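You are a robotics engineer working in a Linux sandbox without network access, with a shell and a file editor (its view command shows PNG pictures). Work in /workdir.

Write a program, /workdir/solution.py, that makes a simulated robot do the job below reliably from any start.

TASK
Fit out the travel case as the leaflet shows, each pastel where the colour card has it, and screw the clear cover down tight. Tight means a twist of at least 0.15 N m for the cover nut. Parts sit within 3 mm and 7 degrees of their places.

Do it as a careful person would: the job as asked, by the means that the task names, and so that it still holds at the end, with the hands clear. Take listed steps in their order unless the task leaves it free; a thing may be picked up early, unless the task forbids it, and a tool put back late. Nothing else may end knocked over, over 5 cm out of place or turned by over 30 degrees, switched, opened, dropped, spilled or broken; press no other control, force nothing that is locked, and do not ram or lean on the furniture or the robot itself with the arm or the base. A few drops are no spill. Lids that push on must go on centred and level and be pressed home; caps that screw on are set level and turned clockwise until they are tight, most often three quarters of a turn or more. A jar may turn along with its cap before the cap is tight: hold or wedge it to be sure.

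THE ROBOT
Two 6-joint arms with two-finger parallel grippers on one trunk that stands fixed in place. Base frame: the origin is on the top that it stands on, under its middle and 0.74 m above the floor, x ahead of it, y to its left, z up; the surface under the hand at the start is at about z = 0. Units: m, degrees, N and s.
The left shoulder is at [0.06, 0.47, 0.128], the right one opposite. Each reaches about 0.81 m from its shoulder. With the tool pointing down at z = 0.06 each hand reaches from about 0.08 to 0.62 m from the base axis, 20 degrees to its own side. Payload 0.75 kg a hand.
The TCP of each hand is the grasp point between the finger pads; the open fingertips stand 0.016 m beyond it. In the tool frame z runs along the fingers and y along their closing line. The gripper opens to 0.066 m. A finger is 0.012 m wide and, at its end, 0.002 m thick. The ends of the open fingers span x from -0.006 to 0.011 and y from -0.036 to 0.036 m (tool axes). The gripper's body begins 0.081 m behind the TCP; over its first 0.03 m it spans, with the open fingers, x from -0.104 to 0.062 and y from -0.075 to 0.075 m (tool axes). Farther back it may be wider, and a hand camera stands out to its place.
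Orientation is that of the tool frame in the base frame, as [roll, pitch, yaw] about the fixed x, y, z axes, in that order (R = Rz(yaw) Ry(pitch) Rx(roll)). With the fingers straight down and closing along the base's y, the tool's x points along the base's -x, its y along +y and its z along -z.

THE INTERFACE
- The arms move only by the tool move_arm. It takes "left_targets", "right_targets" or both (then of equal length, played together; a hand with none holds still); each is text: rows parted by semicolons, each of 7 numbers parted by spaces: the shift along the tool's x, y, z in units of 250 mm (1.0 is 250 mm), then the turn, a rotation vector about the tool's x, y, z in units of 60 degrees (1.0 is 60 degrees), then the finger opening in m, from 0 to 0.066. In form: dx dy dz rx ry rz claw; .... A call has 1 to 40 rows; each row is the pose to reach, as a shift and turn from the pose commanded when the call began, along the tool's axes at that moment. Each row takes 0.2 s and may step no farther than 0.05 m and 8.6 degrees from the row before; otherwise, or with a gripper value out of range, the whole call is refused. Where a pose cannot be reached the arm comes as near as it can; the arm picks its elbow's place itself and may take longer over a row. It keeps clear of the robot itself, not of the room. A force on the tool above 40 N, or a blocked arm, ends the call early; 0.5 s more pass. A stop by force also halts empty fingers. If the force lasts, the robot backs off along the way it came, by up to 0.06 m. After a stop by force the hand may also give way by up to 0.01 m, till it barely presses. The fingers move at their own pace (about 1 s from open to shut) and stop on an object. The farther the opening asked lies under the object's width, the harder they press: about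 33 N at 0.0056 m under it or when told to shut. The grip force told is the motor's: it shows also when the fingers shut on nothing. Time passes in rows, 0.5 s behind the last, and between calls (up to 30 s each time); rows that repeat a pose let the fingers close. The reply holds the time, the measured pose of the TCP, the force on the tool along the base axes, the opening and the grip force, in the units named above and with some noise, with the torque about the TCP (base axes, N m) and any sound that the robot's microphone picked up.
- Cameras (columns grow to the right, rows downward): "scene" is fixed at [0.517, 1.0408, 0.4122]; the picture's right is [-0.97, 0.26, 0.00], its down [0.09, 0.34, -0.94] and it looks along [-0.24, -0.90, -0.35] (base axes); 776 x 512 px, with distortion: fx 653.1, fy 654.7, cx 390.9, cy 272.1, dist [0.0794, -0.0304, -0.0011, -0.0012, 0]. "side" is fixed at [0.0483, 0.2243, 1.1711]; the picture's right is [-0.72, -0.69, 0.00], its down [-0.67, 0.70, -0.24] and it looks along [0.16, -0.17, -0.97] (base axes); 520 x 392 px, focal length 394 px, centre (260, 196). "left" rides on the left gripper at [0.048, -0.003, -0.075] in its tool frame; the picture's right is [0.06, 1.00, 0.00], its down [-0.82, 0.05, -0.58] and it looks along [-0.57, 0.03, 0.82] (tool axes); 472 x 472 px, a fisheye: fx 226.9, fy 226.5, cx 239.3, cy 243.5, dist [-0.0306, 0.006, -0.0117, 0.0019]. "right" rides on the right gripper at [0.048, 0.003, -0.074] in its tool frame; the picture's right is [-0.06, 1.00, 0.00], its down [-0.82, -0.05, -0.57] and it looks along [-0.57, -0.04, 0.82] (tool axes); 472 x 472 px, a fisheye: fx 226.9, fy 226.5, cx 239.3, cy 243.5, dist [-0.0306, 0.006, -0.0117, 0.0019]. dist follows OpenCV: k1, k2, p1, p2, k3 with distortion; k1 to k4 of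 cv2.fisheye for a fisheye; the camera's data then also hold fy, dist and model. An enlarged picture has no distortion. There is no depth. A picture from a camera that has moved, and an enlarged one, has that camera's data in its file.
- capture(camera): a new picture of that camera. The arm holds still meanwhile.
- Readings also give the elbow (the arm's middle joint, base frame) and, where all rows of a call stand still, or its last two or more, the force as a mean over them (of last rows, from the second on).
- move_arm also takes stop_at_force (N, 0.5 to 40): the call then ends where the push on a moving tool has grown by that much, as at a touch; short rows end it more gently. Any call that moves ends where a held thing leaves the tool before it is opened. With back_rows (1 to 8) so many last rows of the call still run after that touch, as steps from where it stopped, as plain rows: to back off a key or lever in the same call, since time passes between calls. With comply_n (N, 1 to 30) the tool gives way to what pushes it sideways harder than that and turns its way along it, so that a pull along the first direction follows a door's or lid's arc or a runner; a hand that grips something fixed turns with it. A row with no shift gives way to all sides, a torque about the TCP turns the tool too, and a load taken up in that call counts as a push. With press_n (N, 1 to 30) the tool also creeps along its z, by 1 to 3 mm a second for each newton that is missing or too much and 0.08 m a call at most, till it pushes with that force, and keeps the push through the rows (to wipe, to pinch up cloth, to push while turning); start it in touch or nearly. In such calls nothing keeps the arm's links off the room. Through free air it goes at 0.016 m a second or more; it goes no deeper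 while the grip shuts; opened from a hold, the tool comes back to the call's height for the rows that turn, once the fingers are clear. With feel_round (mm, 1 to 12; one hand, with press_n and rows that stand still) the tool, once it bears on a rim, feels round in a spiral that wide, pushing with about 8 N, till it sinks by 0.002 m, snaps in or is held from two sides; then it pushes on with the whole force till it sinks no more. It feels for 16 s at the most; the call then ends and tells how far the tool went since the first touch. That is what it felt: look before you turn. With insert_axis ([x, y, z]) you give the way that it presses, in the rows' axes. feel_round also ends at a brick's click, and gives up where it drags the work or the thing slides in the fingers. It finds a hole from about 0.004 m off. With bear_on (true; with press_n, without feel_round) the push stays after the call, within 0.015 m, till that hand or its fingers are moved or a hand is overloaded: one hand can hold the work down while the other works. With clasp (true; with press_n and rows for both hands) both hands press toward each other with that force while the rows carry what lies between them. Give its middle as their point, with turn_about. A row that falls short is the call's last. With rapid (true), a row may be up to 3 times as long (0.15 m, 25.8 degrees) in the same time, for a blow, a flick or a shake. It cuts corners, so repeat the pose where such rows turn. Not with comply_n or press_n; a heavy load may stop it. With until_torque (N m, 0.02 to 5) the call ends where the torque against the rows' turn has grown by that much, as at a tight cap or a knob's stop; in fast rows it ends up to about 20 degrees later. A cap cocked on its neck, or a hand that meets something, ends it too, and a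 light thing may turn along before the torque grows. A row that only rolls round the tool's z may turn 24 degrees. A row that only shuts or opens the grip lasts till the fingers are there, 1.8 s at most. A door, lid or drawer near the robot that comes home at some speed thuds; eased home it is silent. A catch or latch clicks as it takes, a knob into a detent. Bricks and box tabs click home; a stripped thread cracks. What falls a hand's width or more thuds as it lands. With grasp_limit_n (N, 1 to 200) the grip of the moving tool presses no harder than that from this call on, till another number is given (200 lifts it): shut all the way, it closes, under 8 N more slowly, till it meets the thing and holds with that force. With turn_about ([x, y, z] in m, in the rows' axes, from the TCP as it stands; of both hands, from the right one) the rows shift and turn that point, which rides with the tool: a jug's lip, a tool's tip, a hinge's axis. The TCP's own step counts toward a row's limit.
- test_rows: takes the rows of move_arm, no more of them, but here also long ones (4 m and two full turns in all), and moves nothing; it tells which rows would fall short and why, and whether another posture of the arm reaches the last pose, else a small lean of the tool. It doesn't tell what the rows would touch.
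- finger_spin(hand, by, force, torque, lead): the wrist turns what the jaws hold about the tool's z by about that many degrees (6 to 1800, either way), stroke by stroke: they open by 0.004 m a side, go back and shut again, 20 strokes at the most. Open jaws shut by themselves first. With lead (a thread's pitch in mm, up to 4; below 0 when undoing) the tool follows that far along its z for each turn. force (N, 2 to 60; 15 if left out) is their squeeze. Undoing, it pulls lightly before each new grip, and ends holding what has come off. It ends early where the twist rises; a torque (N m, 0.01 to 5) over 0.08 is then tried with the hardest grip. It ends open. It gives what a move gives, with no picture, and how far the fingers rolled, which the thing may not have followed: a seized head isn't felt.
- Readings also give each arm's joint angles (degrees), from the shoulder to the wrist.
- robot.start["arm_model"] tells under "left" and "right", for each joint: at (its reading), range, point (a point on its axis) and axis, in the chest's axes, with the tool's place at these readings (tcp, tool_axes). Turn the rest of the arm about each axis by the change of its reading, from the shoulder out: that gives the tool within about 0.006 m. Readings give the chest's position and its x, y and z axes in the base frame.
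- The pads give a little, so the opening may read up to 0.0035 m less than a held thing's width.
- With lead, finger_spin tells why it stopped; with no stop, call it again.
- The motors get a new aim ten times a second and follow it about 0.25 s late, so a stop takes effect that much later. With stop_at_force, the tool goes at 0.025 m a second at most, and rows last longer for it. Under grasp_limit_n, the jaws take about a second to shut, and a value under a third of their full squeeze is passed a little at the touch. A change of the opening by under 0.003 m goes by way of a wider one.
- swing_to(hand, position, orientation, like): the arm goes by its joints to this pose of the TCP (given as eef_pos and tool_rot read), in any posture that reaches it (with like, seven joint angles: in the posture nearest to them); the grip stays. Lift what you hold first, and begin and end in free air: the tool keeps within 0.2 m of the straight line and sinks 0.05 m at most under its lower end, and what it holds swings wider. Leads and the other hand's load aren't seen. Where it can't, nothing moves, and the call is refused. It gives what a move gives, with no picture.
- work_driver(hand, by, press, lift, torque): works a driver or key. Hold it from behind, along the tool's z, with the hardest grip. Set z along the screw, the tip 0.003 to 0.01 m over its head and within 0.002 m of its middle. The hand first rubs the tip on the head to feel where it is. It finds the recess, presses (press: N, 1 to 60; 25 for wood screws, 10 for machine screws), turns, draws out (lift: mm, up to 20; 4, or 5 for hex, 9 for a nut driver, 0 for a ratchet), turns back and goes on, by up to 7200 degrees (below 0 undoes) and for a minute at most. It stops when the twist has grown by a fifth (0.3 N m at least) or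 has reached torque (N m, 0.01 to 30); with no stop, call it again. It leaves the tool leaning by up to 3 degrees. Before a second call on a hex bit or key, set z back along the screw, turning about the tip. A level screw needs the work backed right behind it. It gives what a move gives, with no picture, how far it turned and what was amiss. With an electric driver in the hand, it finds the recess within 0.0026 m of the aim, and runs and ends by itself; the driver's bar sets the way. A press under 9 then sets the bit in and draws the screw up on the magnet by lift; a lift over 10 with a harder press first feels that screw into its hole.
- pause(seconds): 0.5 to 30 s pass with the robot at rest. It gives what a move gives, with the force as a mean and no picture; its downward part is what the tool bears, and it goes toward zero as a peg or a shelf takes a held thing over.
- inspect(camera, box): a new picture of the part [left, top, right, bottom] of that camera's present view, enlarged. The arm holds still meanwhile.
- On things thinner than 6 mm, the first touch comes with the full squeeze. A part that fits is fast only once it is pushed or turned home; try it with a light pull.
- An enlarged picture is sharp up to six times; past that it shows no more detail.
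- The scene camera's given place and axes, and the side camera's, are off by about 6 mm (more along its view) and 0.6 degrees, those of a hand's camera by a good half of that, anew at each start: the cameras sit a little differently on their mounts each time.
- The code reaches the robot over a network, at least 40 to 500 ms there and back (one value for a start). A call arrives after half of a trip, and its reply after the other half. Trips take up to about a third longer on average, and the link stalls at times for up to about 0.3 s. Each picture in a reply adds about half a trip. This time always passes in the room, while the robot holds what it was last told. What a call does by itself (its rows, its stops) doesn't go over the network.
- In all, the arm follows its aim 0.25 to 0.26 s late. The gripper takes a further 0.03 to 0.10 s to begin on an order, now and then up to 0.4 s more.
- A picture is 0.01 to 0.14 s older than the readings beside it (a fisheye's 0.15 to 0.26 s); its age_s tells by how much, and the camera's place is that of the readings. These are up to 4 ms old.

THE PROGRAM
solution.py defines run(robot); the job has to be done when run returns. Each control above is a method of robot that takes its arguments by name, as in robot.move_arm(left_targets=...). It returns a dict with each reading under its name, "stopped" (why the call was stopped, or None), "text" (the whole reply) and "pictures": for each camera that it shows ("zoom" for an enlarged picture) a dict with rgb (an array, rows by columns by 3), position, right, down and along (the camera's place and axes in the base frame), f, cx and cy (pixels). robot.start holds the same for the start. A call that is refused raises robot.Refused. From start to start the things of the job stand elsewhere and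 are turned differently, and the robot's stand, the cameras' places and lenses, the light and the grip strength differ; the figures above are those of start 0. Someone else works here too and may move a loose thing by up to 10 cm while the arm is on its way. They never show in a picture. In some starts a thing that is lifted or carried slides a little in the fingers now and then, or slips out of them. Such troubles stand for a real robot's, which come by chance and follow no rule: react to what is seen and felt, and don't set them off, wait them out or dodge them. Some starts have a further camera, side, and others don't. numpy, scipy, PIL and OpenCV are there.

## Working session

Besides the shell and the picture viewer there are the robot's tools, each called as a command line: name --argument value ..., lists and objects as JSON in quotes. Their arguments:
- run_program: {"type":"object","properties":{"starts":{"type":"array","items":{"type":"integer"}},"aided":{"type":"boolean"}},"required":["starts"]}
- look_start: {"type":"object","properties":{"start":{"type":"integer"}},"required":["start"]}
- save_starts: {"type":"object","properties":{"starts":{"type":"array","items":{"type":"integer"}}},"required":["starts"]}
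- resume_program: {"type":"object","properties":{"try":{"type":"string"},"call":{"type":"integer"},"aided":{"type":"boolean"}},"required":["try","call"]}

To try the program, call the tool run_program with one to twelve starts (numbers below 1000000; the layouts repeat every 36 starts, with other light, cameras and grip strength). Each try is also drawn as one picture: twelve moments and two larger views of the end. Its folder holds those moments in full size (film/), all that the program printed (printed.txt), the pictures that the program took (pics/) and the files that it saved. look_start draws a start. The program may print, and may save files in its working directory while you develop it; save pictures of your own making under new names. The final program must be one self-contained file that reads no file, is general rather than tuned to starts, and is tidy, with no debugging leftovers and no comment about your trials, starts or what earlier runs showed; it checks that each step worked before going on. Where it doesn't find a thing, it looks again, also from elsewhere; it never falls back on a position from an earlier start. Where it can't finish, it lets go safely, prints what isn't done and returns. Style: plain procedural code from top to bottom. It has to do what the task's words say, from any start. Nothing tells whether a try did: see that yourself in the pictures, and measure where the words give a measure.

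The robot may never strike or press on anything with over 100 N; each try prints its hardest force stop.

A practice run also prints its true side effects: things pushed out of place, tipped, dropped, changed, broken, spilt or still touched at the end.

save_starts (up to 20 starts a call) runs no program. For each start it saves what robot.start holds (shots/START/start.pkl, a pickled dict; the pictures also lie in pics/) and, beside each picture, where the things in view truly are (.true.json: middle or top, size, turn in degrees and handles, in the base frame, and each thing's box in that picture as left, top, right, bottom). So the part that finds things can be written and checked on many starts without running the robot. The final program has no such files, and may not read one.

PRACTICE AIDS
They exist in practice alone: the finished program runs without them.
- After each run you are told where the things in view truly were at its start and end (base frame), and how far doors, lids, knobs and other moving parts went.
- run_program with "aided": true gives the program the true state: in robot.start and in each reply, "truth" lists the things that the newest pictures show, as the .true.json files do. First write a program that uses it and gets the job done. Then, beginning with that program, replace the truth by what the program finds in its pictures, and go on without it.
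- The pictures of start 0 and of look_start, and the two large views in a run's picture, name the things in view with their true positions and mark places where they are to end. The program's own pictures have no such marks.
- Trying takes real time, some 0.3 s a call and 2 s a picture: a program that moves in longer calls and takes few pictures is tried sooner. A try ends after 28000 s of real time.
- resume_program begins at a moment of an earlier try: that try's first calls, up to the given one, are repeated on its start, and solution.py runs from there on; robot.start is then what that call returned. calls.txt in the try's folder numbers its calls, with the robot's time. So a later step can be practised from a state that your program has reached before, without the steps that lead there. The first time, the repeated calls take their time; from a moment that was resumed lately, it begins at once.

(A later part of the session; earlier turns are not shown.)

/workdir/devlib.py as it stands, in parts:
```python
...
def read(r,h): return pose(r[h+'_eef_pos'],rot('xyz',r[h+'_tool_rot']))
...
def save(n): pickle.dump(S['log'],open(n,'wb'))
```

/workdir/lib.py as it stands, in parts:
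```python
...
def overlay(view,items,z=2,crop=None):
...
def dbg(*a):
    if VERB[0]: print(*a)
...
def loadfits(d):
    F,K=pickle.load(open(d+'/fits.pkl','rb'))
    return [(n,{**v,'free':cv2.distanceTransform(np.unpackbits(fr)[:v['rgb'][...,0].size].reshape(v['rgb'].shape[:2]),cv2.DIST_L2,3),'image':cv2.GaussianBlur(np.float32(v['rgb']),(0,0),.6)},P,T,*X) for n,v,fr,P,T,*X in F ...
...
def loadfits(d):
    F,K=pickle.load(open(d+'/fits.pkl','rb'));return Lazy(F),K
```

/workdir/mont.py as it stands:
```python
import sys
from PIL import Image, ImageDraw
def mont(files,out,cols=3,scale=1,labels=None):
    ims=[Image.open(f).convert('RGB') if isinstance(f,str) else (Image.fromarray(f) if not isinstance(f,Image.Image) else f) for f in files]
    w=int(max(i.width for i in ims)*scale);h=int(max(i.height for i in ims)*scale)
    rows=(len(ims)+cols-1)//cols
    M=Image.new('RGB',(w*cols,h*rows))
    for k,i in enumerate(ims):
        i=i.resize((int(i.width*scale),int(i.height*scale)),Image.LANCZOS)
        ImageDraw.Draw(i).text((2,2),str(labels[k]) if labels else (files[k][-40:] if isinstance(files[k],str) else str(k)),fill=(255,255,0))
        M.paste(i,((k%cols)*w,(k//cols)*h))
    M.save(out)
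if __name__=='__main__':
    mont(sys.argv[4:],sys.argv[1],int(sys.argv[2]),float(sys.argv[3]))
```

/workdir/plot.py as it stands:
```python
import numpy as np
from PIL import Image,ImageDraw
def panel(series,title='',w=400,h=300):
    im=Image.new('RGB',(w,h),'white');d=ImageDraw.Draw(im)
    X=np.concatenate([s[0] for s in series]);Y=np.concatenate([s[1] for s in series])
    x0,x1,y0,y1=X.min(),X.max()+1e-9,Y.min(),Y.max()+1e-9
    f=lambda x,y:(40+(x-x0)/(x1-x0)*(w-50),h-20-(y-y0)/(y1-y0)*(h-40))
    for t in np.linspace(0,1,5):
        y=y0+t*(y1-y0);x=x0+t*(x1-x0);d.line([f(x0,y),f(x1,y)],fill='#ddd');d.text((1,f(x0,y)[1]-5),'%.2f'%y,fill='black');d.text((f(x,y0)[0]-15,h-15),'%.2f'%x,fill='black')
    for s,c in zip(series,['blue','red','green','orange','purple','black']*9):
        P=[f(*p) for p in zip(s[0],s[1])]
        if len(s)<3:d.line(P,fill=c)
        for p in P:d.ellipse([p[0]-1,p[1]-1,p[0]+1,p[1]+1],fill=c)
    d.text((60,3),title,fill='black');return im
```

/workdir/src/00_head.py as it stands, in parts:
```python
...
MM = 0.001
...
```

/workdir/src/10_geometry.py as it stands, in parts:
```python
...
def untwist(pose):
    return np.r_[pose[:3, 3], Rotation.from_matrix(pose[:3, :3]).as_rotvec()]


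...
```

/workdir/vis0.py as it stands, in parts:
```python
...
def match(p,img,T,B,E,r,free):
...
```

View /workdir/runs/039_start10096/film.png

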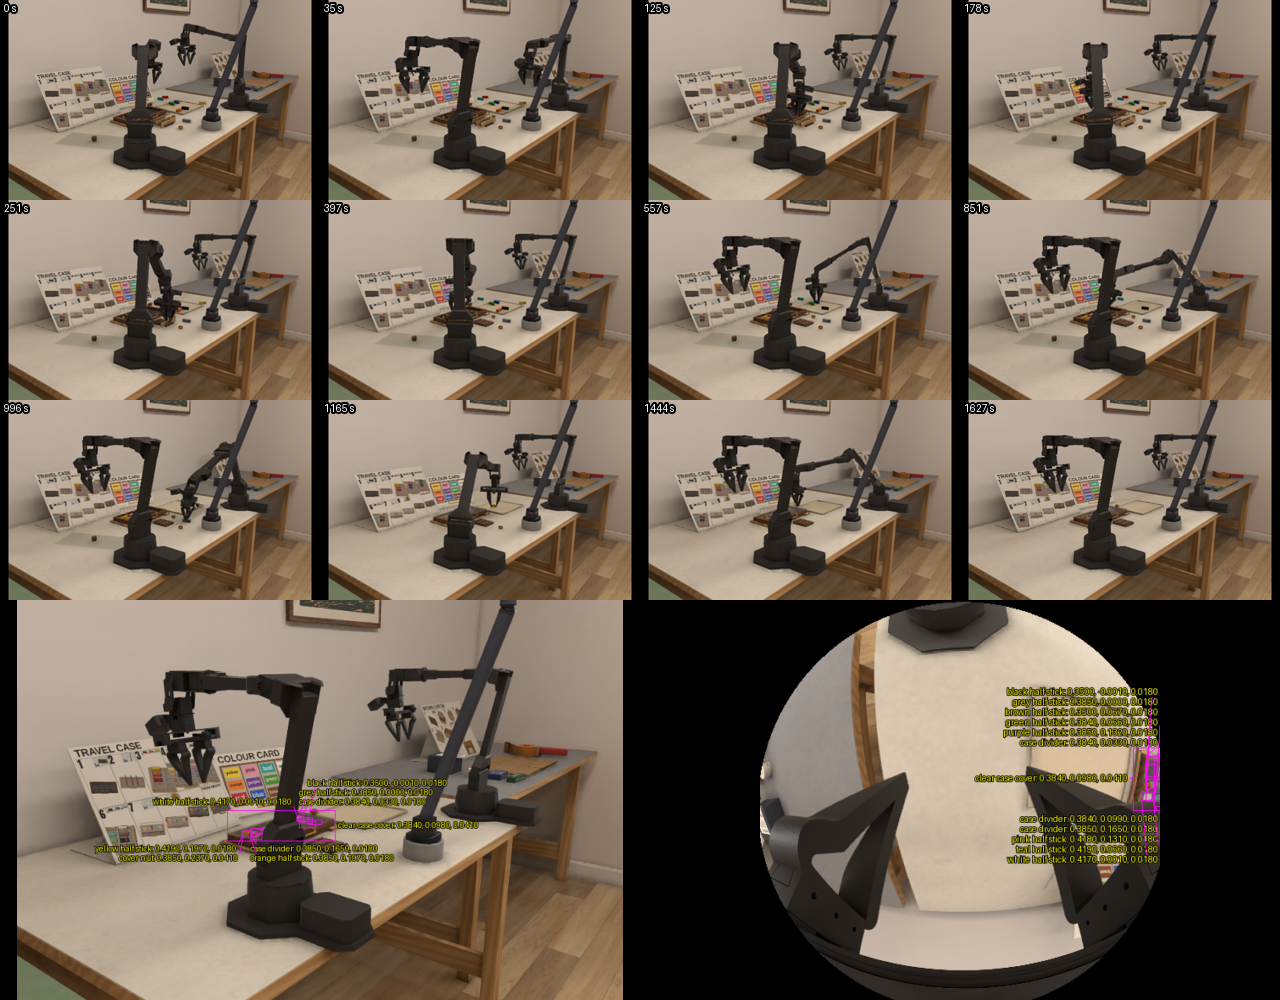

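```bash
cd /workdir && for d in 11105 3026 7064 8078; do echo == $d; grep -B3 "TROUBLE not seated" runs/039_start$d/dbg.txt | grep "SEAT\|seated" | cut -c1-140 | uniq -f2; done; awk '$1>=255 && $1<=268' runs/039_start3026/dbg.txt | cut -c1-150; awk '$1>=742 && $1<=754' runs/039_start3026/dbg.txt | cut -c1-150
```

```text
== 11105
88 fit#21 seated divider[0.99, 0.97] 204 0.99 [-1.13  0.04  4.7  -0.46  3.29 -0.29]
88 SEAT divider 0.99 [-1.13  0.04  4.7  -0.46  3.29 -0.29]
88 TROUBLE not seated
== 3026
363 fit#70 seated pastel[0.59, 0.94] 129 0.94 [-4.44  0.5   3.64 -0.59  7.63  0.01]
363 SEAT pastel 0.94 [-4.44  0.5   3.64 -0.59  7.63  0.01]
363 TROUBLE not seated
617 fit#105 seated pastel[0.61, 0.81] 112 0.81 [-10.5   -0.71   3.93  -0.38   8.06   0.45]
617 SEAT pastel 0.81 [-10.5   -0.71   3.93  -0.38   8.06   0.45]
617 TROUBLE not seated
== 7064
179 fit#43 seated divider[0.91, 0.94] 224 0.94 [-4.45 -0.55  1.89 -0.52  0.17 -0.03]
179 SEAT divider 0.94 [-4.45 -0.55  1.89 -0.52  0.17 -0.03]
179 TROUBLE not seated
== 8078
176 fit#41 seated divider[0.61, 0.98] 207 0.98 [-0.99  0.21  7.07  0.24  5.22 -0.11]
176 SEAT divider 0.98 [-0.99  0.21  7.07  0.24  5.22 -0.11]
176 TROUBLE not seated
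285 fit#57 seated pastel[0.62, 0.66] 165 0.66 [-3.35  0.23  5.23 -0.58  9.62 -0.32]
285 SEAT pastel 0.66 [-3.35  0.23  5.23 -0.58  9.62 -0.32]
285 TROUBLE not seated
256 follow 6 [ -3.62  -0.35 -11.64] [-0.25  1.79 -0.17] [ 0.35  1.1   0.15 -0.04  0.2   0.27]
256 PLAN pastel 3 of bay 1 0.6 inf
257 follow 2 [-0.15 -1.4  -0.17] [0.09 0.01 0.07] [ 0.05 -0.54  0.61  0.02 -0.4   0.06]
258 follow 20 [-2.13 -1.75  1.35] [-0.02 -0.25 -0.15] [ 0. -0.  0.  0. -0. -0.]
258 travel left gap 60 0 22
259 follow 25 [-3.03 -1.79  1.71] [-0.1  -0.18  0.48] [ 0.01 -0.    0.01  0.   -0.   -0.  ]
260 fit#57 pastel 0 0.72 [ 4.07  1.75  0.01 -0.02 -0.    9.8 ]
260    colour [0.83 0.67 0.48]
261 follow 4 [ 1.61  1.59 -0.67] [-0.09 -0.03  0.09] [ 0.28 -0.01  0.25 -0.05 -0.1  -0.02]
261   lower [ -1.66  -1.59 -21.33] 0.09 1.95 11.3
262   lower [ -1.5   -1.01 -17.33] -0.82 1.27 7.3
263   lower [ -0.15   0.64 -12.53] -0.43 1.53 2.5
264   lower [ 0.02 -0.43 -9.13] -0.03 1.95 -0.9
265   lower [ 0.01  0.01 -9.13] 0.07 7.22 -0.9
266   lower [ 0.01  0.21 -9.13] 0.07 7.7 -0.9
267   lower [ 0.01  0.31 -9.23] 0.07 6.87 -0.8
267 TROUBLE the fingers don't get around the pastel
268 follow 6 [-0.51  0.03 -7.12] [0.03 0.29 0.43] [-0.    0.34  0.13 -0.11 -0.37  0.08]
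742 follow 4 [ 0.78  4.17 -2.31] [ 0.25  0.42 -0.12] [ 0.25  0.45 -0.14  0.19  0.02  0.04]
742   lower [ -0.59  -4.26 -19.72] -0.12 1.65 9.7
743   lower [  0.35   0.24 -16.02] -0.5 1.78 6.0
744   lower [  0.19   0.26 -13.29] -0.19 1.81 3.3
745   lower [ 1.11 -0.11 -8.9 ] 0.02 1.56 -1.1
746   lower [ 1.21 -0.14 -4.34] 0.03 1.18 -5.7
747   lower [-0.56 -0.1  -2.87] -0.08 0.15 -7.1
748   lower [-1.75  0.31 -2.76] -0.08 0.93 -7.2
749   lower [-0.84  0.07 -1.17] -0.07 0.86 -8.8
750   lower [-0.95  0.01 -0.86] -0.07 0.83 -9.1
751   lower [ 0.26 -0.33  1.23] 0.04 0.94 -11.2
752 width 0.0
753 TROUBLE the fingers missed the pastel
754 follow 7 [ 0.87 -0.29 -3.08] [ 0.76  0.3  -0.11] [-0.06  0.25 -0.21 -0.01  0.21 -0.11]
```

```bash
cd /workdir && cat lib.py && grep "SEAT" runs/039_start10096/dbg.txt | cut -c1-90 | sed -n 7p; awk '$1>=738 && $1<=741' runs/039_start3026/dbg.txt | cut -c1-150; grep -h "fit#[0-9]* pastel 0" runs/039_*/dbg.txt runs/038_*/dbg.txt | awk '{print $5}' | sort -n | head -40 | tr '\n' ' '; ls runs/039_start10096/pics | tail -3
```

```text
import pickle,sys,glob,time,os
sys.path.insert(0,'/workdir')
for _f in sorted(glob.glob('/workdir/src/*.py')): exec(compile(open(_f).read(),_f,'exec'))
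from plot import panel
from mont import mont
np.set_printoptions(precision=2,suppress=True,linewidth=200)
U=np.array([1e3]*3+[180/np.pi]*3)
def overlay(view,items,z=2,crop=None):
    im=cv2.resize(view['rgb'],None,fx=z,fy=z,interpolation=cv2.INTER_CUBIC)
    fr=cv2.resize(view['free'],None,fx=z,fy=z)>0.5
    im[fr^ndimage.binary_erosion(fr)]=(255,0,255)
    for (pts),c in zip(items,[(0,255,0),(255,0,0),(0,255,255),(255,255,0)]*20):
        for u in (project(view,pts)+.5)*z:
            if 0<=u[0]<im.shape[1] and 0<=u[1]<im.shape[0]: im[int(u[1]),int(u[0])]=c
    if crop is not None:
        c=(project(view,np.array([crop[0]]))[0]+.5)*z;return cv2.getRectSubPix(im,(crop[1],crop[1]),(float(int(c[0]))+.5,float(int(c[1]))+.5))
    return im
def shp(view,shape,pose): return apply(pose,shape(eye_in(view,pose))[:,:3])
def rd(r,h):
    T=shift(*r[h+'_eef_pos']);T[:3,:3]=Rotation.from_euler('xyz',r[h+'_tool_rot'],degrees=True).as_matrix();return T
def dbg(*a):
    if VERB[0]: print(*a)
VERB=[0];DBG=[]
def dbg_fit(name,views,shape,fit,expected):
    DBG.append((views[-1],fit,shape));dbg('fit',name,fit['count'],round(fit['share'],2),untwist(inv(expected)@fit['pose'])*U)
def loadfits(d):
    F,K=pickle.load(open(d+'/fits.pkl','rb'))
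    return [(n,{**v,'free':cv2.distanceTransform(np.unpackbits(fr)[:v['rgb'][...,0].size].reshape(v['rgb'].shape[:2]),cv2.DIST_L2,3),'image':cv2.GaussianBlur(np.float32(v['rgb']),(0,0),.6)},P,T,*X) for n,v,fr,P,T,*X in F],K
def ray(v,u):
    x,y=(u[0]-v['cx'])/v['f'],(u[1]-v['cy'])/v.get('fy',v['f'])
    if v.get('model')=='fisheye': x,y=cv2.fisheye.undistortPoints(np.array([[[x,y]]],float),np.eye(3),np.array(v['dist'],float))[0,0]
    d=v['camera'][:3,:3]@[x,y,1];return v['camera'][:3,3],d/norm(d)
def tri(obs):
    R=[ray(v,u) for v,u in obs];A=[np.eye(3)-np.outer(d,d) for o,d in R];P=np.linalg.solve(sum(A),sum(a@o for a,(o,d) in zip(A,R)));return P,[round(norm(a@(P-o))*1e3,2) for a,(o,d) in zip(A,R)]
def onz(v,u,z):
    o,d=ray(v,u);return o+d*(z-o[2])/d[2]
def fat(w,v):
    a=w['arms'][v['hand']=='right'];a['reading'],a['width']=v['reading'],v['opening'];return new_view(a,v,v['aim'])
def loadworld(s):
    d=sorted(glob.glob('/workdir/runs/01[56]_start%d'%s))[0];_,K=pickle.load(open(d+'/fits.pkl','rb'));w=K['world']
    return w,[fat(w,v) for v in K['views']],[(t,fat(w,v)) for t,v in K['close']]
SS=(0,1,3,4,5,15,17,18,24,27,31,34)
N='red orange yellow blue purple pink brown green teal black grey white'.split()
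_lw=loadworld
def loadworld(s):
    w,V,C=_lw(s);w.update(pickle.load(open('/workdir/WW.pkl','rb'))[s]);return w,V,C
def plain(v):
    rgb=v['rgb'];rows,columns=np.indices(rgb.shape[:2]);field=np.pad(np.ones_like(rows)[1:-1,1:-1],1)>0
    if v.get('model')=='fisheye': field&=(np.hypot(columns-v['cx'],rows-v['cy'])<1.04*v['f'])&(rows<.87*len(rgb))
    return masked({**v,'free':field,'image':cv2.GaussianBlur(np.float32(rgb),(0,0),.6)},[apply(v['tool'],b) for b in finger_bodies(v['opening'])])
def stretch(im):
    im=np.float32(im);g=im.mean(2);m=g>.5*np.percentile(g,80);lo,hi=np.percentile(g[m],[1,99]);return np.uint8(np.clip((im-im[m].mean(0)+g[m].mean()-lo)/(hi-lo+8)*220+20,0,255))
class Refused(Exception): pass
class Lazy:
    def __init__(s,F): s.F=F
    def __len__(s): return len(s.F)
    def __getitem__(s,i):
        n,v,fr,P,T,*X=s.F[i]
        return (n,{**v,'free':cv2.distanceTransform(np.unpackbits(fr)[:v['rgb'][...,0].size].reshape(v['rgb'].shape[:2]),cv2.DIST_L2,3),'image':cv2.GaussianBlur(np.float32(v['rgb']),(0,0),.6)},P,T,*X)
def loadfits(d):
    F,K=pickle.load(open(d+'/fits.pkl','rb'));return Lazy(F),K
350 SEAT pastel 0.92 [-0.62 -0.69  0.34 -0.44 -0.01 -1.26]
738 follow 16 [-0.92  0.87  0.27] [-0.16  0.07  0.06] [-0.   -0.01  0.01  0.   -0.01  0.  ]
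739 fit#130 case 534 0.73 [ 0.53 -0.41 -0.17  0.12 -0.14  0.13]
739 fit#131 case 581 0.79 [ 0.3  -0.51  0.02  0.1   0.09  0.08]
739 fit#132 seated pastel[0.78, 0.5] 124 0.78 [-0.22 -0.74  0.6   0.25 -0.44 -1.28]
739 fit#133 seated pastel[0.78, 0.5] 124 0.78 [-0.22 -0.74  0.6   0.25 -0.44 -1.28]
739 SEAT pastel 0.78 [-0.22 -0.74  0.6   0.25 -0.44 -1.28]
739 PLAN pastel 2 of bay 4 0.6 inf
739 travel right gap 23 0 15
740 follow 18 [-0.2  -3.53  3.93] [-0.22 -0.4   0.19] [-0.01  0.    0.   -0.01  0.   -0.  ]
741 fit#134 pastel 0 1.37 [-0.18 -0.73 -0.14 -0.    0.03  0.3 ]
741    colour [0.7  0.71 0.77]
-0.12 0.11 0.66 0.72 0.89 1.06 1.06 1.1 1.13 1.14 1.15 1.16 1.19 1.29 1.29 1.29 1.31 1.34 1.35 1.37 1.37 1.37 1.37 1.38 1.39 1.39 1.39 1.39 1.39 1.42 1.42 1.43 1.44 1.44 1.44 1.45 1.45 1.46 1.46 1.47 936_right.png
938_right.json
938_right.png
```

```bash
cd /workdir && cat > t40.py <<'E'
from lib import *
from PIL import Image
ims=[]
F,K=loadfits('runs/039_start3026')
for i in (57,134):
    n,v,P,T,E=F[i];ims.append(overlay(v,[P],2)[100:800,120:820])
import re
L=open('runs/039_start3026/dbg.txt').read().split('\n')
for l in L:
    if re.match(r'\d+ fit#\d+ pastel 0',l) and (260<int(l.split()[0])<340 or 741<int(l.split()[0])<800):
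        print(l);n,v,P,T,E=F[int(l.split()[1][4:])];print(T[:3,3]/MM);ims.append(overlay(v,[P],2)[100:800,120:820])
print(F[57][3][:3,3]/MM,F[134][3][:3,3]/MM)
Image.fromarray(np.vstack([np.hstack(ims[:2]),np.hstack([ims[2],ims[-1]])])).resize((1100,1100)).save('o.png')
a=sorted(glob.glob('runs/039_start10096/pics/*.png'))
Image.fromarray(np.hstack([np.array(Image.open(f).convert('RGB').resize((560,560))) for f in (a[-1],a[-5])])).save('o2.png')
E
python t40.py
```

```text
303 fit#58 pastel 0 1.37 [-0.17 -0.64 -0.08 -0.    0.05  0.59]
[158.85  -2.72  -0.55]
332 fit#65 pastel 0 1.62 [ 0.02 -0.43 -0.15  0.   -0.05 -0.44]
[ 108.45 -265.89   -1.06]
789 fit#135 pastel 0 1.35 [-0.82 -1.29 -0.24  0.   -0.    0.74]
[ 541.57 -398.06   -0.52]
[140.09   5.33   0.01] [ 560.77 -452.95   -0.51]
```

View /workdir/o.png

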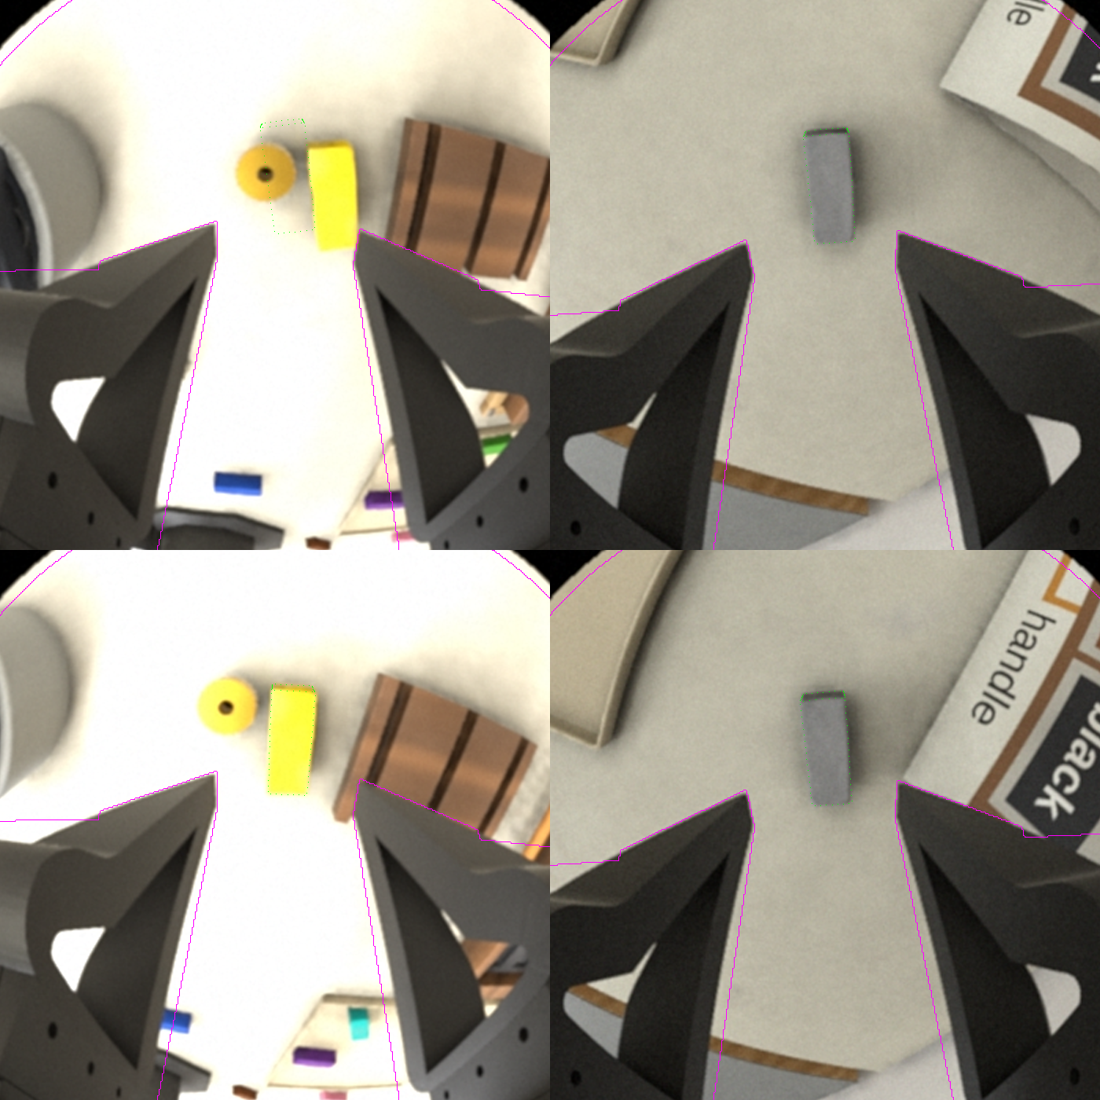

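View /workdir/o2.png

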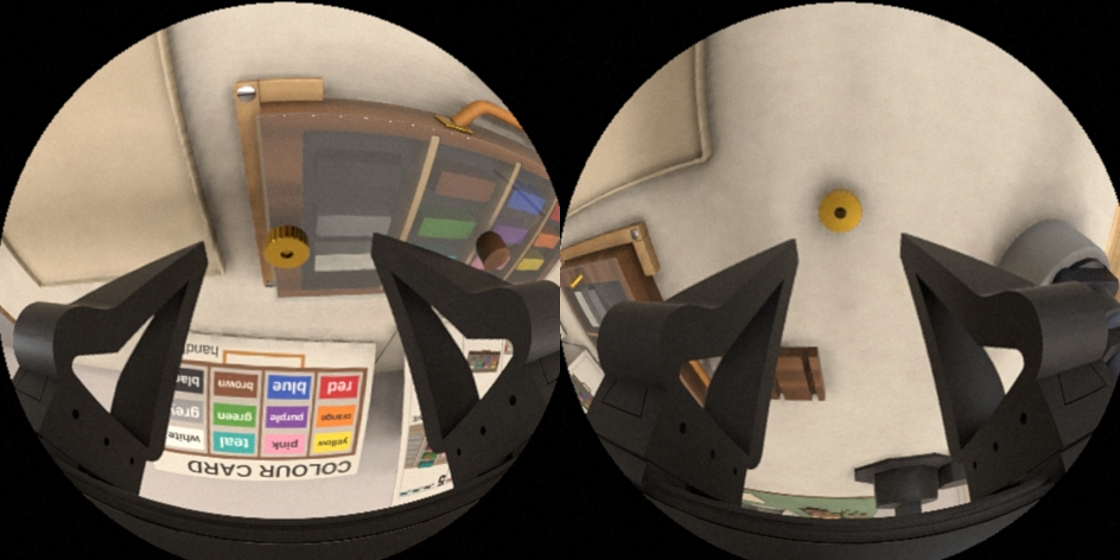

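```bash
cd /workdir && grep -A1 "fit#[0-9]* pastel 0 0\.[689]" runs/039_*/dbg.txt runs/038_*/dbg.txt | cut -c1-140; cat ed.py; cat build.sh; ls exp*.py; cat src/40_vision.py
```

```text
runs/039_start10096/dbg.txt:566 fit#120 pastel 0 0.89 [ 0.33 -0.34 -0.37  0.02 -0.02 -1.43]
runs/039_start10096/dbg.txt-566    colour [0.69 0.71 0.76]
--
runs/039_start9087/dbg.txt:194 fit#46 pastel 0 0.66 [ -2.42 -14.52   0.07   0.01   0.     3.  ]
runs/039_start9087/dbg.txt-194    colour [0.96 0.94 0.91]
import re,glob
def sub(old,new):
    hits=[f for f in glob.glob('/workdir/src/*.py') if old in open(f).read()]
    assert len(hits)==1 and open(hits[0]).read().count(old)==1,(old,hits)
    s=open(hits[0]).read();open(hits[0],'w').write(s.replace(old,new))
def fn(name,new=''):
    "replace (or delete) a top-level function"
    for f in glob.glob('/workdir/src/*.py'):
        s=open(f).read();m=re.search(r'^def %s\(.*?(?=^\S|\Z)'%name,s.replace('def %s('%name,'def %s('%name),re.S|re.M)
        if m:
            tail='\n\n\n' if m.end()<len(s) else '\n'
            out=s[:m.start()]+(new.strip('\n')+tail if new else '')+s[m.end():]
            open(f,'w').write(out.rstrip('\n')+'\n');return
    raise KeyError(name)
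#!/bin/bash
# build.sh dev [exp.py] | final
cd /workdir
join(){ for f in "$@"; do cat $f; echo; echo; done; }
if [ "$1" = final ]; then join src/*.py | grep -v '#D$' | python3 -c "import sys;print(sys.stdin.read().rstrip())" > solution.py
else (join src/*.py $2; cat dev.py) > solution.py; fi
python3 -c "import ast;ast.parse(open('/workdir/solution.py').read())" && wc -l solution.py
exp.py
exp2.py
exp3.py
exp4.py
exp5.py
exphead.py
# ---------------------------------------------------------------- fitting known shapes to pictures
# A view is a picture with its lens, its camera pose and, as "free", each pixel's distance from what hides the scene.
# Edges are rows of a point and its direction. Boxes are rows of x, x, y, y, z, z and a number for the material.

def project(view, points):
    """The pixels of points in the base frame."""
    x, y, z = np.moveaxis(apply(inv(view["camera"]), points), -1, 0)
    if view.get("model") == "fisheye":
        radius = np.hypot(x, y) + 1e-12
        angle = np.minimum(np.arctan2(radius, z), 1.45)
        scale = angle * np.polyval([*view["dist"][::-1], 1], angle ** 2) / radius
    else:
        scale = 1 / np.maximum(z, 1e-3)
    return np.stack([view["f"] * x * scale + view["cx"], view.get("fy", view["f"]) * y * scale + view["cy"]], -1) - 0.5


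def sample(image, pixels, method=cv2.INTER_LINEAR):
    grid = np.float32(pixels).reshape(len(pixels), -1, 2)
    return cv2.remap(image, grid, None, method).reshape(pixels.shape[:-1] + image.shape[2:])


def masked(view, bodies):
    """The view without what lies behind these convex bodies, each given by points on its edges."""
    free = np.uint8(view["free"] > 0)
    for points in bodies:
        pixels = project(view, points)
        cv2.fillConvexPoly(free, cv2.convexHull(np.int32(np.clip(pixels, -2e4, 2e4).round())), 0)
    return {**view, "free": cv2.distanceTransform(free, cv2.DIST_L2, 3)}


def line_edges(start, end, count):
    along = np.subtract(end, start)
    points = start + along * ((np.arange(count) + 0.5) / count)[:, None]
    return np.c_[points, np.tile(along / norm(along), (count, 1))]


def ring_edges(radius, z, count):
    angle = np.arange(count) * 2 * np.pi / count
    return np.c_[radius * np.cos(angle), radius * np.sin(angle), z + 0 * angle, -np.sin(angle), np.cos(angle), 0 * angle]


def box_edges(boxes, step, least=1):
    """The ridges of a body built of boxes, and the seams between its materials, lifted just off the surface."""
    low, high, material = boxes[:, 0:6:2], boxes[:, 1:6:2], boxes[:, 6]
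    found = []
    for box, axis, first, second in itertools.product(boxes[material > 0], range(3), (0, 1), (0, 1)):
        start, end = (box[np.roll([side, first, second], axis) + [0, 2, 4]] for side in (0, 1))
        edges = line_edges(start, end, max(least, round(norm(end - start) / step)))
        around = np.roll([[0, 1, 1], [0, 1, -1], [0, -1, -1], [0, -1, 1]], axis, 1) * 1e-6
        probes = edges[:, None, None, :3] + around[:, None]
        inside = ((probes > low) & (probes < high)).all(3)
        solid = inside.any(2)
        kinds = np.ma.array(material[inside.argmax(2)], mask=~solid)
        keep = (solid.sum(1) == 1) | (solid.sum(1) < 4) & np.ma.filled(kinds.min(1) != kinds.max(1), False)
        edges[:, :3] += ~solid @ around
        found.append(edges[keep])
    return np.concatenate(found)


def unhidden(edges, boxes, eye, pose=np.eye(4)):
    """The edges that no box hides from the eye. The pose is that of their frame in the boxes' frame."""
    points = apply(pose, edges[:, None, :3])
    ray = apply(pose, eye) - points + 1e-12
    near, far = (boxes[:, 0:6:2] - points) / ray, (boxes[:, 1:6:2] - points) / ray
    enter, leave = np.minimum(near, far).max(2), np.maximum(near, far).min(2)
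    return edges[~((enter < leave) & (leave > 0) & (enter < 1)).any(1)]


def eye_in(view, pose):
    return (inv(pose) @ view["camera"])[:3, 3]


def edge_profiles(view, edges, pose, reach):
    """For each edge point in sight, the colour gradient across the edge at every half pixel within reach, and
    how far the edge moves across itself as the pose changes."""
    pixels = project(view, apply(pose, edges[:, :3]))
    seen = sample(view["free"], pixels) > 2.5 if len(edges) else np.zeros(0, bool)
    if seen.sum() < 6:
        return np.zeros((0, 4 * reach + 1, 3)), np.zeros((0, 6))
    points, along, pixels = edges[seen, :3], edges[seen, 3:], pixels[seen]
    moved = (project(view, apply(pose, points[:, None] + 1e-5 * np.eye(3))) - pixels[:, None]) / 1e-5
    tangent = np.einsum("nk,nkj->nj", along, moved)
    tangent /= norm(tangent, axis=1)[:, None] + 1e-9
    normal = tangent[:, ::-1] * [-1, 1]
    by_shift = np.einsum("nkj,nj->nk", moved, normal)
    across = pixels[:, None] + normal[:, None] * np.arange(-reach - 0.5, reach + 0.6, 0.5)[:, None]
    colours = sum(sample(view["image"], across + side * tangent[:, None], cv2.INTER_CUBIC) for side in (-1.2, 0, 1.2)) / 3
    gradient = (colours[:, 2:] - colours[:, :-2]) * (sample(view["free"], across)[:, 1:-1, None] > 1.5)
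    return gradient, np.c_[by_shift, np.cross(points, by_shift)]


def search_pose(views, shape, pose, doubt, reach):
    """The pose, within about the doubt, that lays most edges of the shape on edges of the pictures."""
    profiles = [edge_profiles(view, shape(eye_in(view, pose)), pose, reach) for view in views]
    gradient, jacobian = (np.concatenate(part) for part in zip(*profiles))
    if not len(gradient):
        return pose
    skip = len(gradient) // 500 + 1
    strength, jacobian = norm(gradient[::skip], axis=2), jacobian[::skip] * doubt * 2
    strength = np.sqrt(strength + 4)
    strength -= strength.mean(1)[:, None]
    random = np.random.default_rng(0)
    stiffness = jacobian.T @ jacobian / len(jacobian)
    best = np.zeros((1, 6))
    for width in np.geomspace(1.5 * reach, 1, 6):
        scatter = inv(np.eye(6) + stiffness / width ** 2 * 3)
        tries = np.r_[best, best[random.integers(len(best), size=1200)] + random.multivariate_normal(np.zeros(6), scatter, 1200)]
        smooth = np.pad(ndimage.gaussian_filter1d(strength, width / 3, axis=1, mode="constant"), ((0, 0), (1, 1)))
        index = np.clip(np.rint(tries @ jacobian.T).astype(int) + 2 * reach + 1, 0, 4 * reach + 2)
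        score = smooth[np.arange(len(smooth)), index].mean(1) - 0.01 * (tries ** 2).sum(1)
        best = tries[np.argsort(-score)[:40]]
    return pose @ twist(best[0] * doubt)


def fit_pose(views, shape, expected, doubt, searches=(), reaches=(3, 2, 2)):
    """Fit a shape, a function from the eye's place to the edges seen from there. Gives the pose, its covariance, the
    number of edge points in sight and the share of them that the pictures confirm."""
    pose = expected
    for reach in searches:
        pose = search_pose(views, shape, pose, doubt, reach)
    shapes = [shape(eye_in(view, pose)) for view in views]
    for reach in reaches:
        profiles = [edge_profiles(view, edges, pose, reach) for view, edges in zip(views, shapes)]
        gradient, jacobian = (np.concatenate(part) for part in zip(*profiles))
        strength = norm(gradient, axis=2)
        before, here, after = strength[:, :-2], strength[:, 1:-1], strength[:, 2:]
        places = np.arange(-reach + 0.5, reach, 0.5)
        peaks = here * (here > before) * (here >= after)
        pick = np.arange(len(peaks)), (peaks * np.exp(-(places / reach) ** 2)).argmax(1)
        offset = (places + 0.25 * (before - after) / np.minimum(before - 2 * here + after, -1e-6))[pick]
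        trust = np.clip((peaks[pick] - 1.5) / 8, 0, 1)
        offset = np.where(trust > 0, offset, reach)
        strayed, step = untwist(inv(expected) @ pose), np.zeros(6)
        for _ in range(6):
            weight = trust / (1 + ((offset - jacobian @ step) / (reach / 4)) ** 2)
            covariance = inv(jacobian.T @ (jacobian * weight[:, None]) + np.diag(doubt ** -2))
            step = covariance @ (jacobian.T @ (weight * offset) - strayed / doubt ** 2)
        pose = pose @ twist(step)
    confirmed = (abs(offset - jacobian @ step) < 0.7) * np.minimum(4 * trust, 1)
    return {"pose": pose, "covariance": covariance, "count": len(offset), "share": confirmed.sum() / max(len(offset), 1)}
```

```bash
cd /workdir && awk '$1>=345 && $1<=363' runs/039_start3026/dbg.txt | cut -c1-130;  awk '$1>=492 && $1<=538' runs/039_start3026/dbg.txt | cut -c1-130
```

```text
345   lower [ -0.48  -1.44 -15.33] -0.14 1.99 9.3
346   lower [ 0.53  0.98 -8.85] 0.04 1.01 2.8
347   lower [ 0.17  0.1  -8.24] 0.07 1.83 2.2
348   lower [-0.24 -0.14 -7.04] 0.07 1.94 1.0
349   lower [ 0.26  0.5  -5.34] 0.08 4.48 -0.7
350   lower [ 0.22  0.39 -6.48] -0.01 -0.51 0.5
351   lower [-0.19 -0.11 -5.19] -0.01 -0.2 -0.8
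352   lower [-0.4  -0.55 -5.08] 0.1 1.24 -0.9
353   lower [-0.66 -1.18 -4.58] 0.22 4.31 -1.4
354   lower [-0.57 -1.37 -4.07] 0.23 4.36 -1.9
355   lower [ 0.24 -0.43 -4.07] 0.13 2.43 -1.9
356   lower [ 0.44 -0.07 -4.16] 0.13 3.82 -1.8
357   lower [ 0.39  0.15 -3.55] 0.17 4.73 -2.5
357 LEFT pastel 3.5
359 follow 6 [ 0.42 -2.26 -5.72] [-0.07  0.8   0.54] [ 0.02  0.45 -0.07 -0.12  0.01  0.23]
361 follow 1 [ 0.2   0.6  -0.53] [ 0.09 -0.1  -0.12] [ 0.05  0.1  -0.44  0.22  0.01 -0.27]
361 travel right gap 37 0 14
362 follow 16 [-1.61 -0.2  -1.57] [ 0.15  0.19 -0.07] [ 0.    0.   -0.01  0.01  0.   -0.  ]
363 fit#68 case 400 0.83 [ 0.63 -0.01  0.1   0.16 -0.16 -0.29]
363 fit#69 case 661 0.81 [ 0.65 -0.09  0.14  0.16  0.12 -0.09]
363 fit#70 seated pastel[0.59, 0.94] 129 0.94 [-4.44  0.5   3.64 -0.59  7.63  0.01]
363 fit#71 seated pastel[0.59, 0.94] 129 0.94 [-4.44  0.5   3.64 -0.59  7.63  0.01]
363 SEAT pastel 0.94 [-4.44  0.5   3.64 -0.59  7.63  0.01]
363 TROUBLE not seated
363 PLAN pastel 1 of bay 2 0.9 inf
492   lower [-0.9  -0.08 -5.7 ] 0.56 3.34 -0.3
493   lower [-0.9  -0.08 -5.8 ] 0.56 2.89 -0.2
494   lower [-0.8   0.02 -5.8 ] 0.56 1.61 -0.2
495   lower [-0.86 -0.09 -5.7 ] 0.7 6.08 -0.3
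496   lower [-0.8  -0.01 -5.71] 0.74 4.8 -0.3
497   lower [-0.84 -0.03 -5.71] 0.77 4.42 -0.3
498   lower [-0.84 -0.03 -5.71] 0.77 3.88 -0.3
499   lower [-0.74 -0.03 -5.71] 0.77 4.17 -0.3
500   lower [-0.81 -0.18 -5.63] 0.92 7.77 -0.4
500 LEFT pastel 5.6
501 follow 6 [ -2.88  -2.   -10.97] [ 0.73 -1.45  0.  ] [-0.15  0.63  0.55 -0.17 -0.21 -0.02]
501 travel right gap 1000 0 1
502 follow 5 [4.05 0.03 3.38] [-0.43  0.71  0.2 ] [-0.28 -0.26  0.2   0.2  -0.35 -0.17]
503 fit#95 case 365 0.83 [-0.76 -1.15  0.29 -0.07 -0.38 -0.06]
503 fit#96 held pastel 28 0.68 [ 3.3   0.03  9.03 -0.02  1.57  0.02]
503 line up [ 2.82 -5.1  31.82 -0.36 -0.17 -0.53]
503   lower [ -4.91  -2.82 -31.85] 0.52 1.93 25.9
504   lower [ -0.41   0.2  -20.04] -0.1 1.36 14.0
505   lower [  0.74   1.18 -15.76] 0.02 1.69 9.8
506   lower [ -0.28  -0.19 -15.45] -0.16 3.58 9.4
507   lower [ 0.1  -2.58 -9.25] -0.08 4.06 3.3
508   lower [ 0.27 -2.68 -9.23] -0.58 5.04 3.2
509   lower [ 0.3  -2.49 -9.24] -0.11 3.13 3.2
510   lower [ 0.39 -2.52 -9.26] 0.05 3.51 3.3
511   lower [ 0.59 -2.45 -9.39] 0.12 1.83 3.4
512   lower [ 0.77 -2.5  -9.42] 0.06 1.77 3.4
513   lower [ 0.96 -2.42 -9.54] 0.06 1.23 3.5
514   lower [ 1.06 -2.27 -9.58] -0.1 1.14 3.6
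515   lower [ 1.11 -2.31 -9.71] -0.05 2.65 3.7
516   lower [ 1.11 -2.26 -9.76] -0.21 2.98 3.8
517   lower [  1.07  -2.12 -10.01] -0.33 3.5 4.0
518   lower [  1.03  -2.02 -10.2 ] -0.16 3.91 4.2
519   lower [  1.08  -1.98 -10.15] -0.12 6.22 4.2
520   lower [  1.06  -1.93 -10.19] -0.18 7.06 4.2
521   lower [ 1.15 -1.68 -9.73] -0.33 7.84 3.7
522   lower [ 1.23 -1.55 -9.7 ] -0.33 10.77 3.7
523   lower [ 1.15 -1.55 -9.61] -0.43 10.39 3.6
524   lower [ 1.14 -1.45 -9.61] -0.61 8.34 3.6
525   lower [ 1.27 -0.41 -9.66] -0.52 9.82 3.7
525 LEFT pastel 9.7
526 follow 6 [ 10.9  -22.1  -18.62] [ 0.66 -3.26  2.15] [-2.07  1.06  1.2  -1.06  0.73  0.15]
526 travel right gap 1000 0 1
527 follow 6 [ 0.22 -0.27  2.33] [-0.15 -0.01 -0.1 ] [-0.18 -0.   -0.02  0.16 -0.2  -0.13]
528 fit#97 case 344 0.88 [-1.01 -1.25  0.16 -0.09 -0.27  0.02]
528 fit#98 held pastel 29 0.5 [-1.72  0.04  4.82 -0.   -0.6   0.05]
528 line up [-5.08 -0.58 23.04 -0.28 -2.18  0.  ]
528   lower [ -0.44   5.05 -23.05] -0.02 2.07 17.0
529   lower [ -1.25   1.39 -15.76] -0.25 0.06 9.8
530   lower [ -2.94  -2.23 -14.16] -0.16 6.57 8.2
531   lower [ -2.68  -2.22 -14.19] 0.05 5.8 8.2
532   lower [ 0.72  2.64 -8.99] -0.25 1.49 3.0
533   lower [ 0.35  0.59 -8.71] -0.21 5.36 2.7
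534   lower [ 0.15  0.43 -8.6 ] -0.22 7.22 2.6
535   lower [-0.35 -0.04 -8.52] -0.04 10.11 2.5
536   lower [-0.46 -0.14 -8.42] -0.04 8.6 2.4
537   lower [-0.55 -0.01 -8.51] -0.04 5.36 2.5
538   lower [-0.7  -0.26 -8.32] -0.01 9.06 2.3
538 LEFT pastel 8.3
538 TROUBLE the pastel does not go home
```

```bash
cd /workdir && awk '$1>=466 && $1<=492' runs/039_start3026/dbg.txt | cut -c1-130; cat > t40.py <<'E'
from lib import *
from PIL import Image
ims=[]
F,K=loadfits('runs/039_start3026')
for i in (94,96,98):
    n,v,P,T,E=F[i];print(n);ims.append(overlay(v,[P],3,(T[:3,3],500)))
F,K=loadfits('runs/039_start9087')
n,v,P,T,E=F[46];ims.append(overlay(v,[P],3,(T[:3,3],500)))
Image.fromarray(np.vstack([np.hstack(ims[:2]),np.hstack(ims[2:])])).save('o.png')
E
python t40.py
```

```text
466 follow 3 [0.01 0.21 0.69] [ 0.02 -0.21  0.2 ] [-0.31 -0.27  0.13  0.01  0.08 -0.32]
466   lower [ -0.06  -0.13 -22.66] 0.18 2.42 12.7
467   lower [ -0.17   0.21 -17.28] 0.2 2.09 7.3
468   lower [  1.56  -0.48 -13.04] 0.05 1.62 3.0
469   lower [ 0.35  0.   -8.22] 0.13 1.61 -1.8
470   lower [-0.72  0.39 -5.5 ] 0.08 2.36 -4.5
471   lower [-0.74  0.42 -1.91] 0.19 2.14 -8.1
472   lower [-0.64  0.73 -0.61] 0.2 2.27 -9.4
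473   lower [ 0.2  -0.1   0.58] 0.33 2.11 -10.6
474 width 0.016
475 follow 7 [ 0.52 -0.18  1.33] [-0.22 -0.68 -0.3 ] [-0.08 -0.28  0.06 -0.04 -0.    0.01]
475 travel right gap 16 0 22
476 follow 26 [-1.11  2.67  2.53] [-0.07 -0.11 -0.3 ] [-0.  0.  0.  0.  0.  0.]
477 fit#93 case 375 0.85 [-0.08 -0.07  0.14 -0.08 -0.48 -0.17]
477 fit#94 held pastel 28 0.75 [ 1.76  0.15  5.51 -0.08  1.04  0.09]
477 line up [ 4.3   0.73 33.14  0.23  1.06  0.51]
477   lower [  0.97  -4.36 -33.13] -0.5 1.93 27.1
478   lower [ -1.82   1.06 -21.22] 0.16 1.93 15.2
479   lower [  0.2   -0.33 -15.22] 0.11 1.78 9.2
480   lower [  0.14   0.23 -11.71] -0.02 1.77 5.7
481   lower [ -0.64  -0.65 -11.35] 0.12 2.54 5.4
482   lower [ 1.26 -1.49 -8.56] 0.11 2.3 2.6
483   lower [ 1.1  -1.47 -7.82] -0.12 2.52 1.8
484   lower [ 1.12 -1.27 -7.62] -0.22 2.7 1.6
485   lower [ 1.48 -0.26 -6.62] -0.36 2.13 0.6
486   lower [ 1.17 -0.16 -6.18] 0.15 1.04 0.2
487   lower [ 1.21 -0.17 -6.09] 0.12 0.8 0.1
488   lower [ 0.79  0.13 -5.89] 0.22 1.96 -0.1
489   lower [-0.62  0.04 -5.8 ] 0.32 3.59 -0.2
490   lower [-0.97 -0.18 -5.71] 0.36 5.68 -0.3
491   lower [-0.86 -0.19 -5.81] 0.52 3.41 -0.2
492   lower [-0.9  -0.08 -5.7 ] 0.56 3.34 -0.3
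held pastel
held pastel
held pastel
```

View /workdir/o.png

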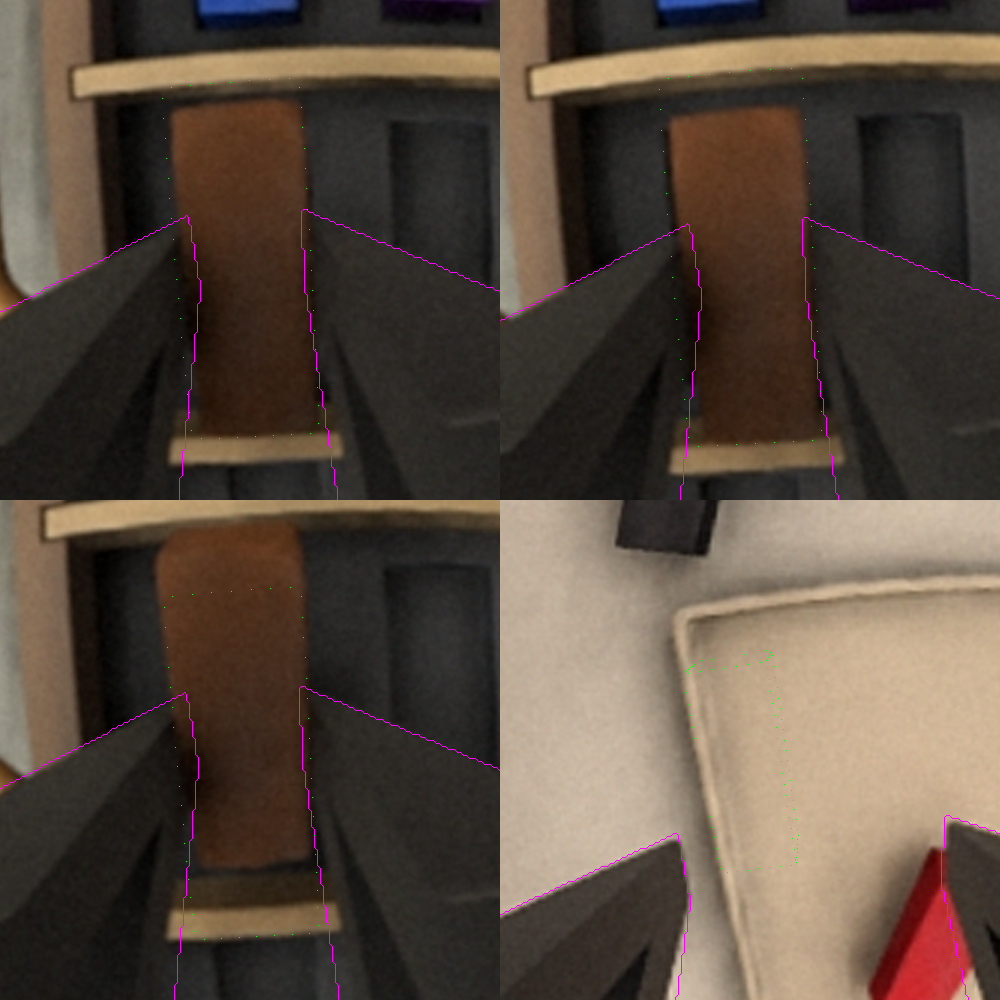

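```bash
cd /workdir && cat > t41.py <<'E'
from lib import *
D=[]
for d in sorted(glob.glob('runs/0[23][0-9]_start*')):
    if d[5:8] not in ('029','033','038','039') or not os.path.exists(d+'/fits.pkl'): continue
    F,K=pickle.load(open(d+'/fits.pkl','rb'))
    for i,f in enumerate(F):
        if f[0]=='held pastel' and len(f)>5: D.append((d[5:],i,f,F[i-1][0]=='case'))
pickle.dump(D,open('held.pkl','wb'))
O=np.array([untwist(inv(f[5])@f[4])*U for d,i,f,c in D]);c=np.array([x[3] for x in D])
print(len(D),c.sum());print(np.percentile(O[c],[1,5,25,50,75,95,99],axis=0));print(np.percentile(O[~c],[1,5,50,95,99],axis=0))
E
python t41.py; df -h /workdir | tail -1
```

```text
805 592
[[-1.3  -0.24 -2.11 -0.12 -1.67 -0.28]
 [-0.75 -0.15 -1.05 -0.08 -1.13 -0.2 ]
 [-0.18  0.01 -0.06 -0.04 -0.33 -0.08]
 [ 0.21  0.09  0.51 -0.01  0.38  0.01]
 [ 0.59  0.14  1.09  0.03  0.8   0.1 ]
 [ 1.35  0.24  2.37  0.07  1.41  0.19]
 [ 2.96  0.31  4.83  0.1   1.94  0.26]]
[[-0.95 -0.91 -2.24 -0.93 -1.62 -0.33]
 [-0.65 -0.14 -1.29 -0.26 -1.38 -0.25]
 [ 0.04  0.03 -0.05  0.    0.24 -0.07]
 [ 0.84  0.26  1.25  0.6   1.39  0.12]
 [ 2.02  1.05  3.43  2.    1.68  0.17]]
/dev/vda        252G   25G   57G  31% /
```

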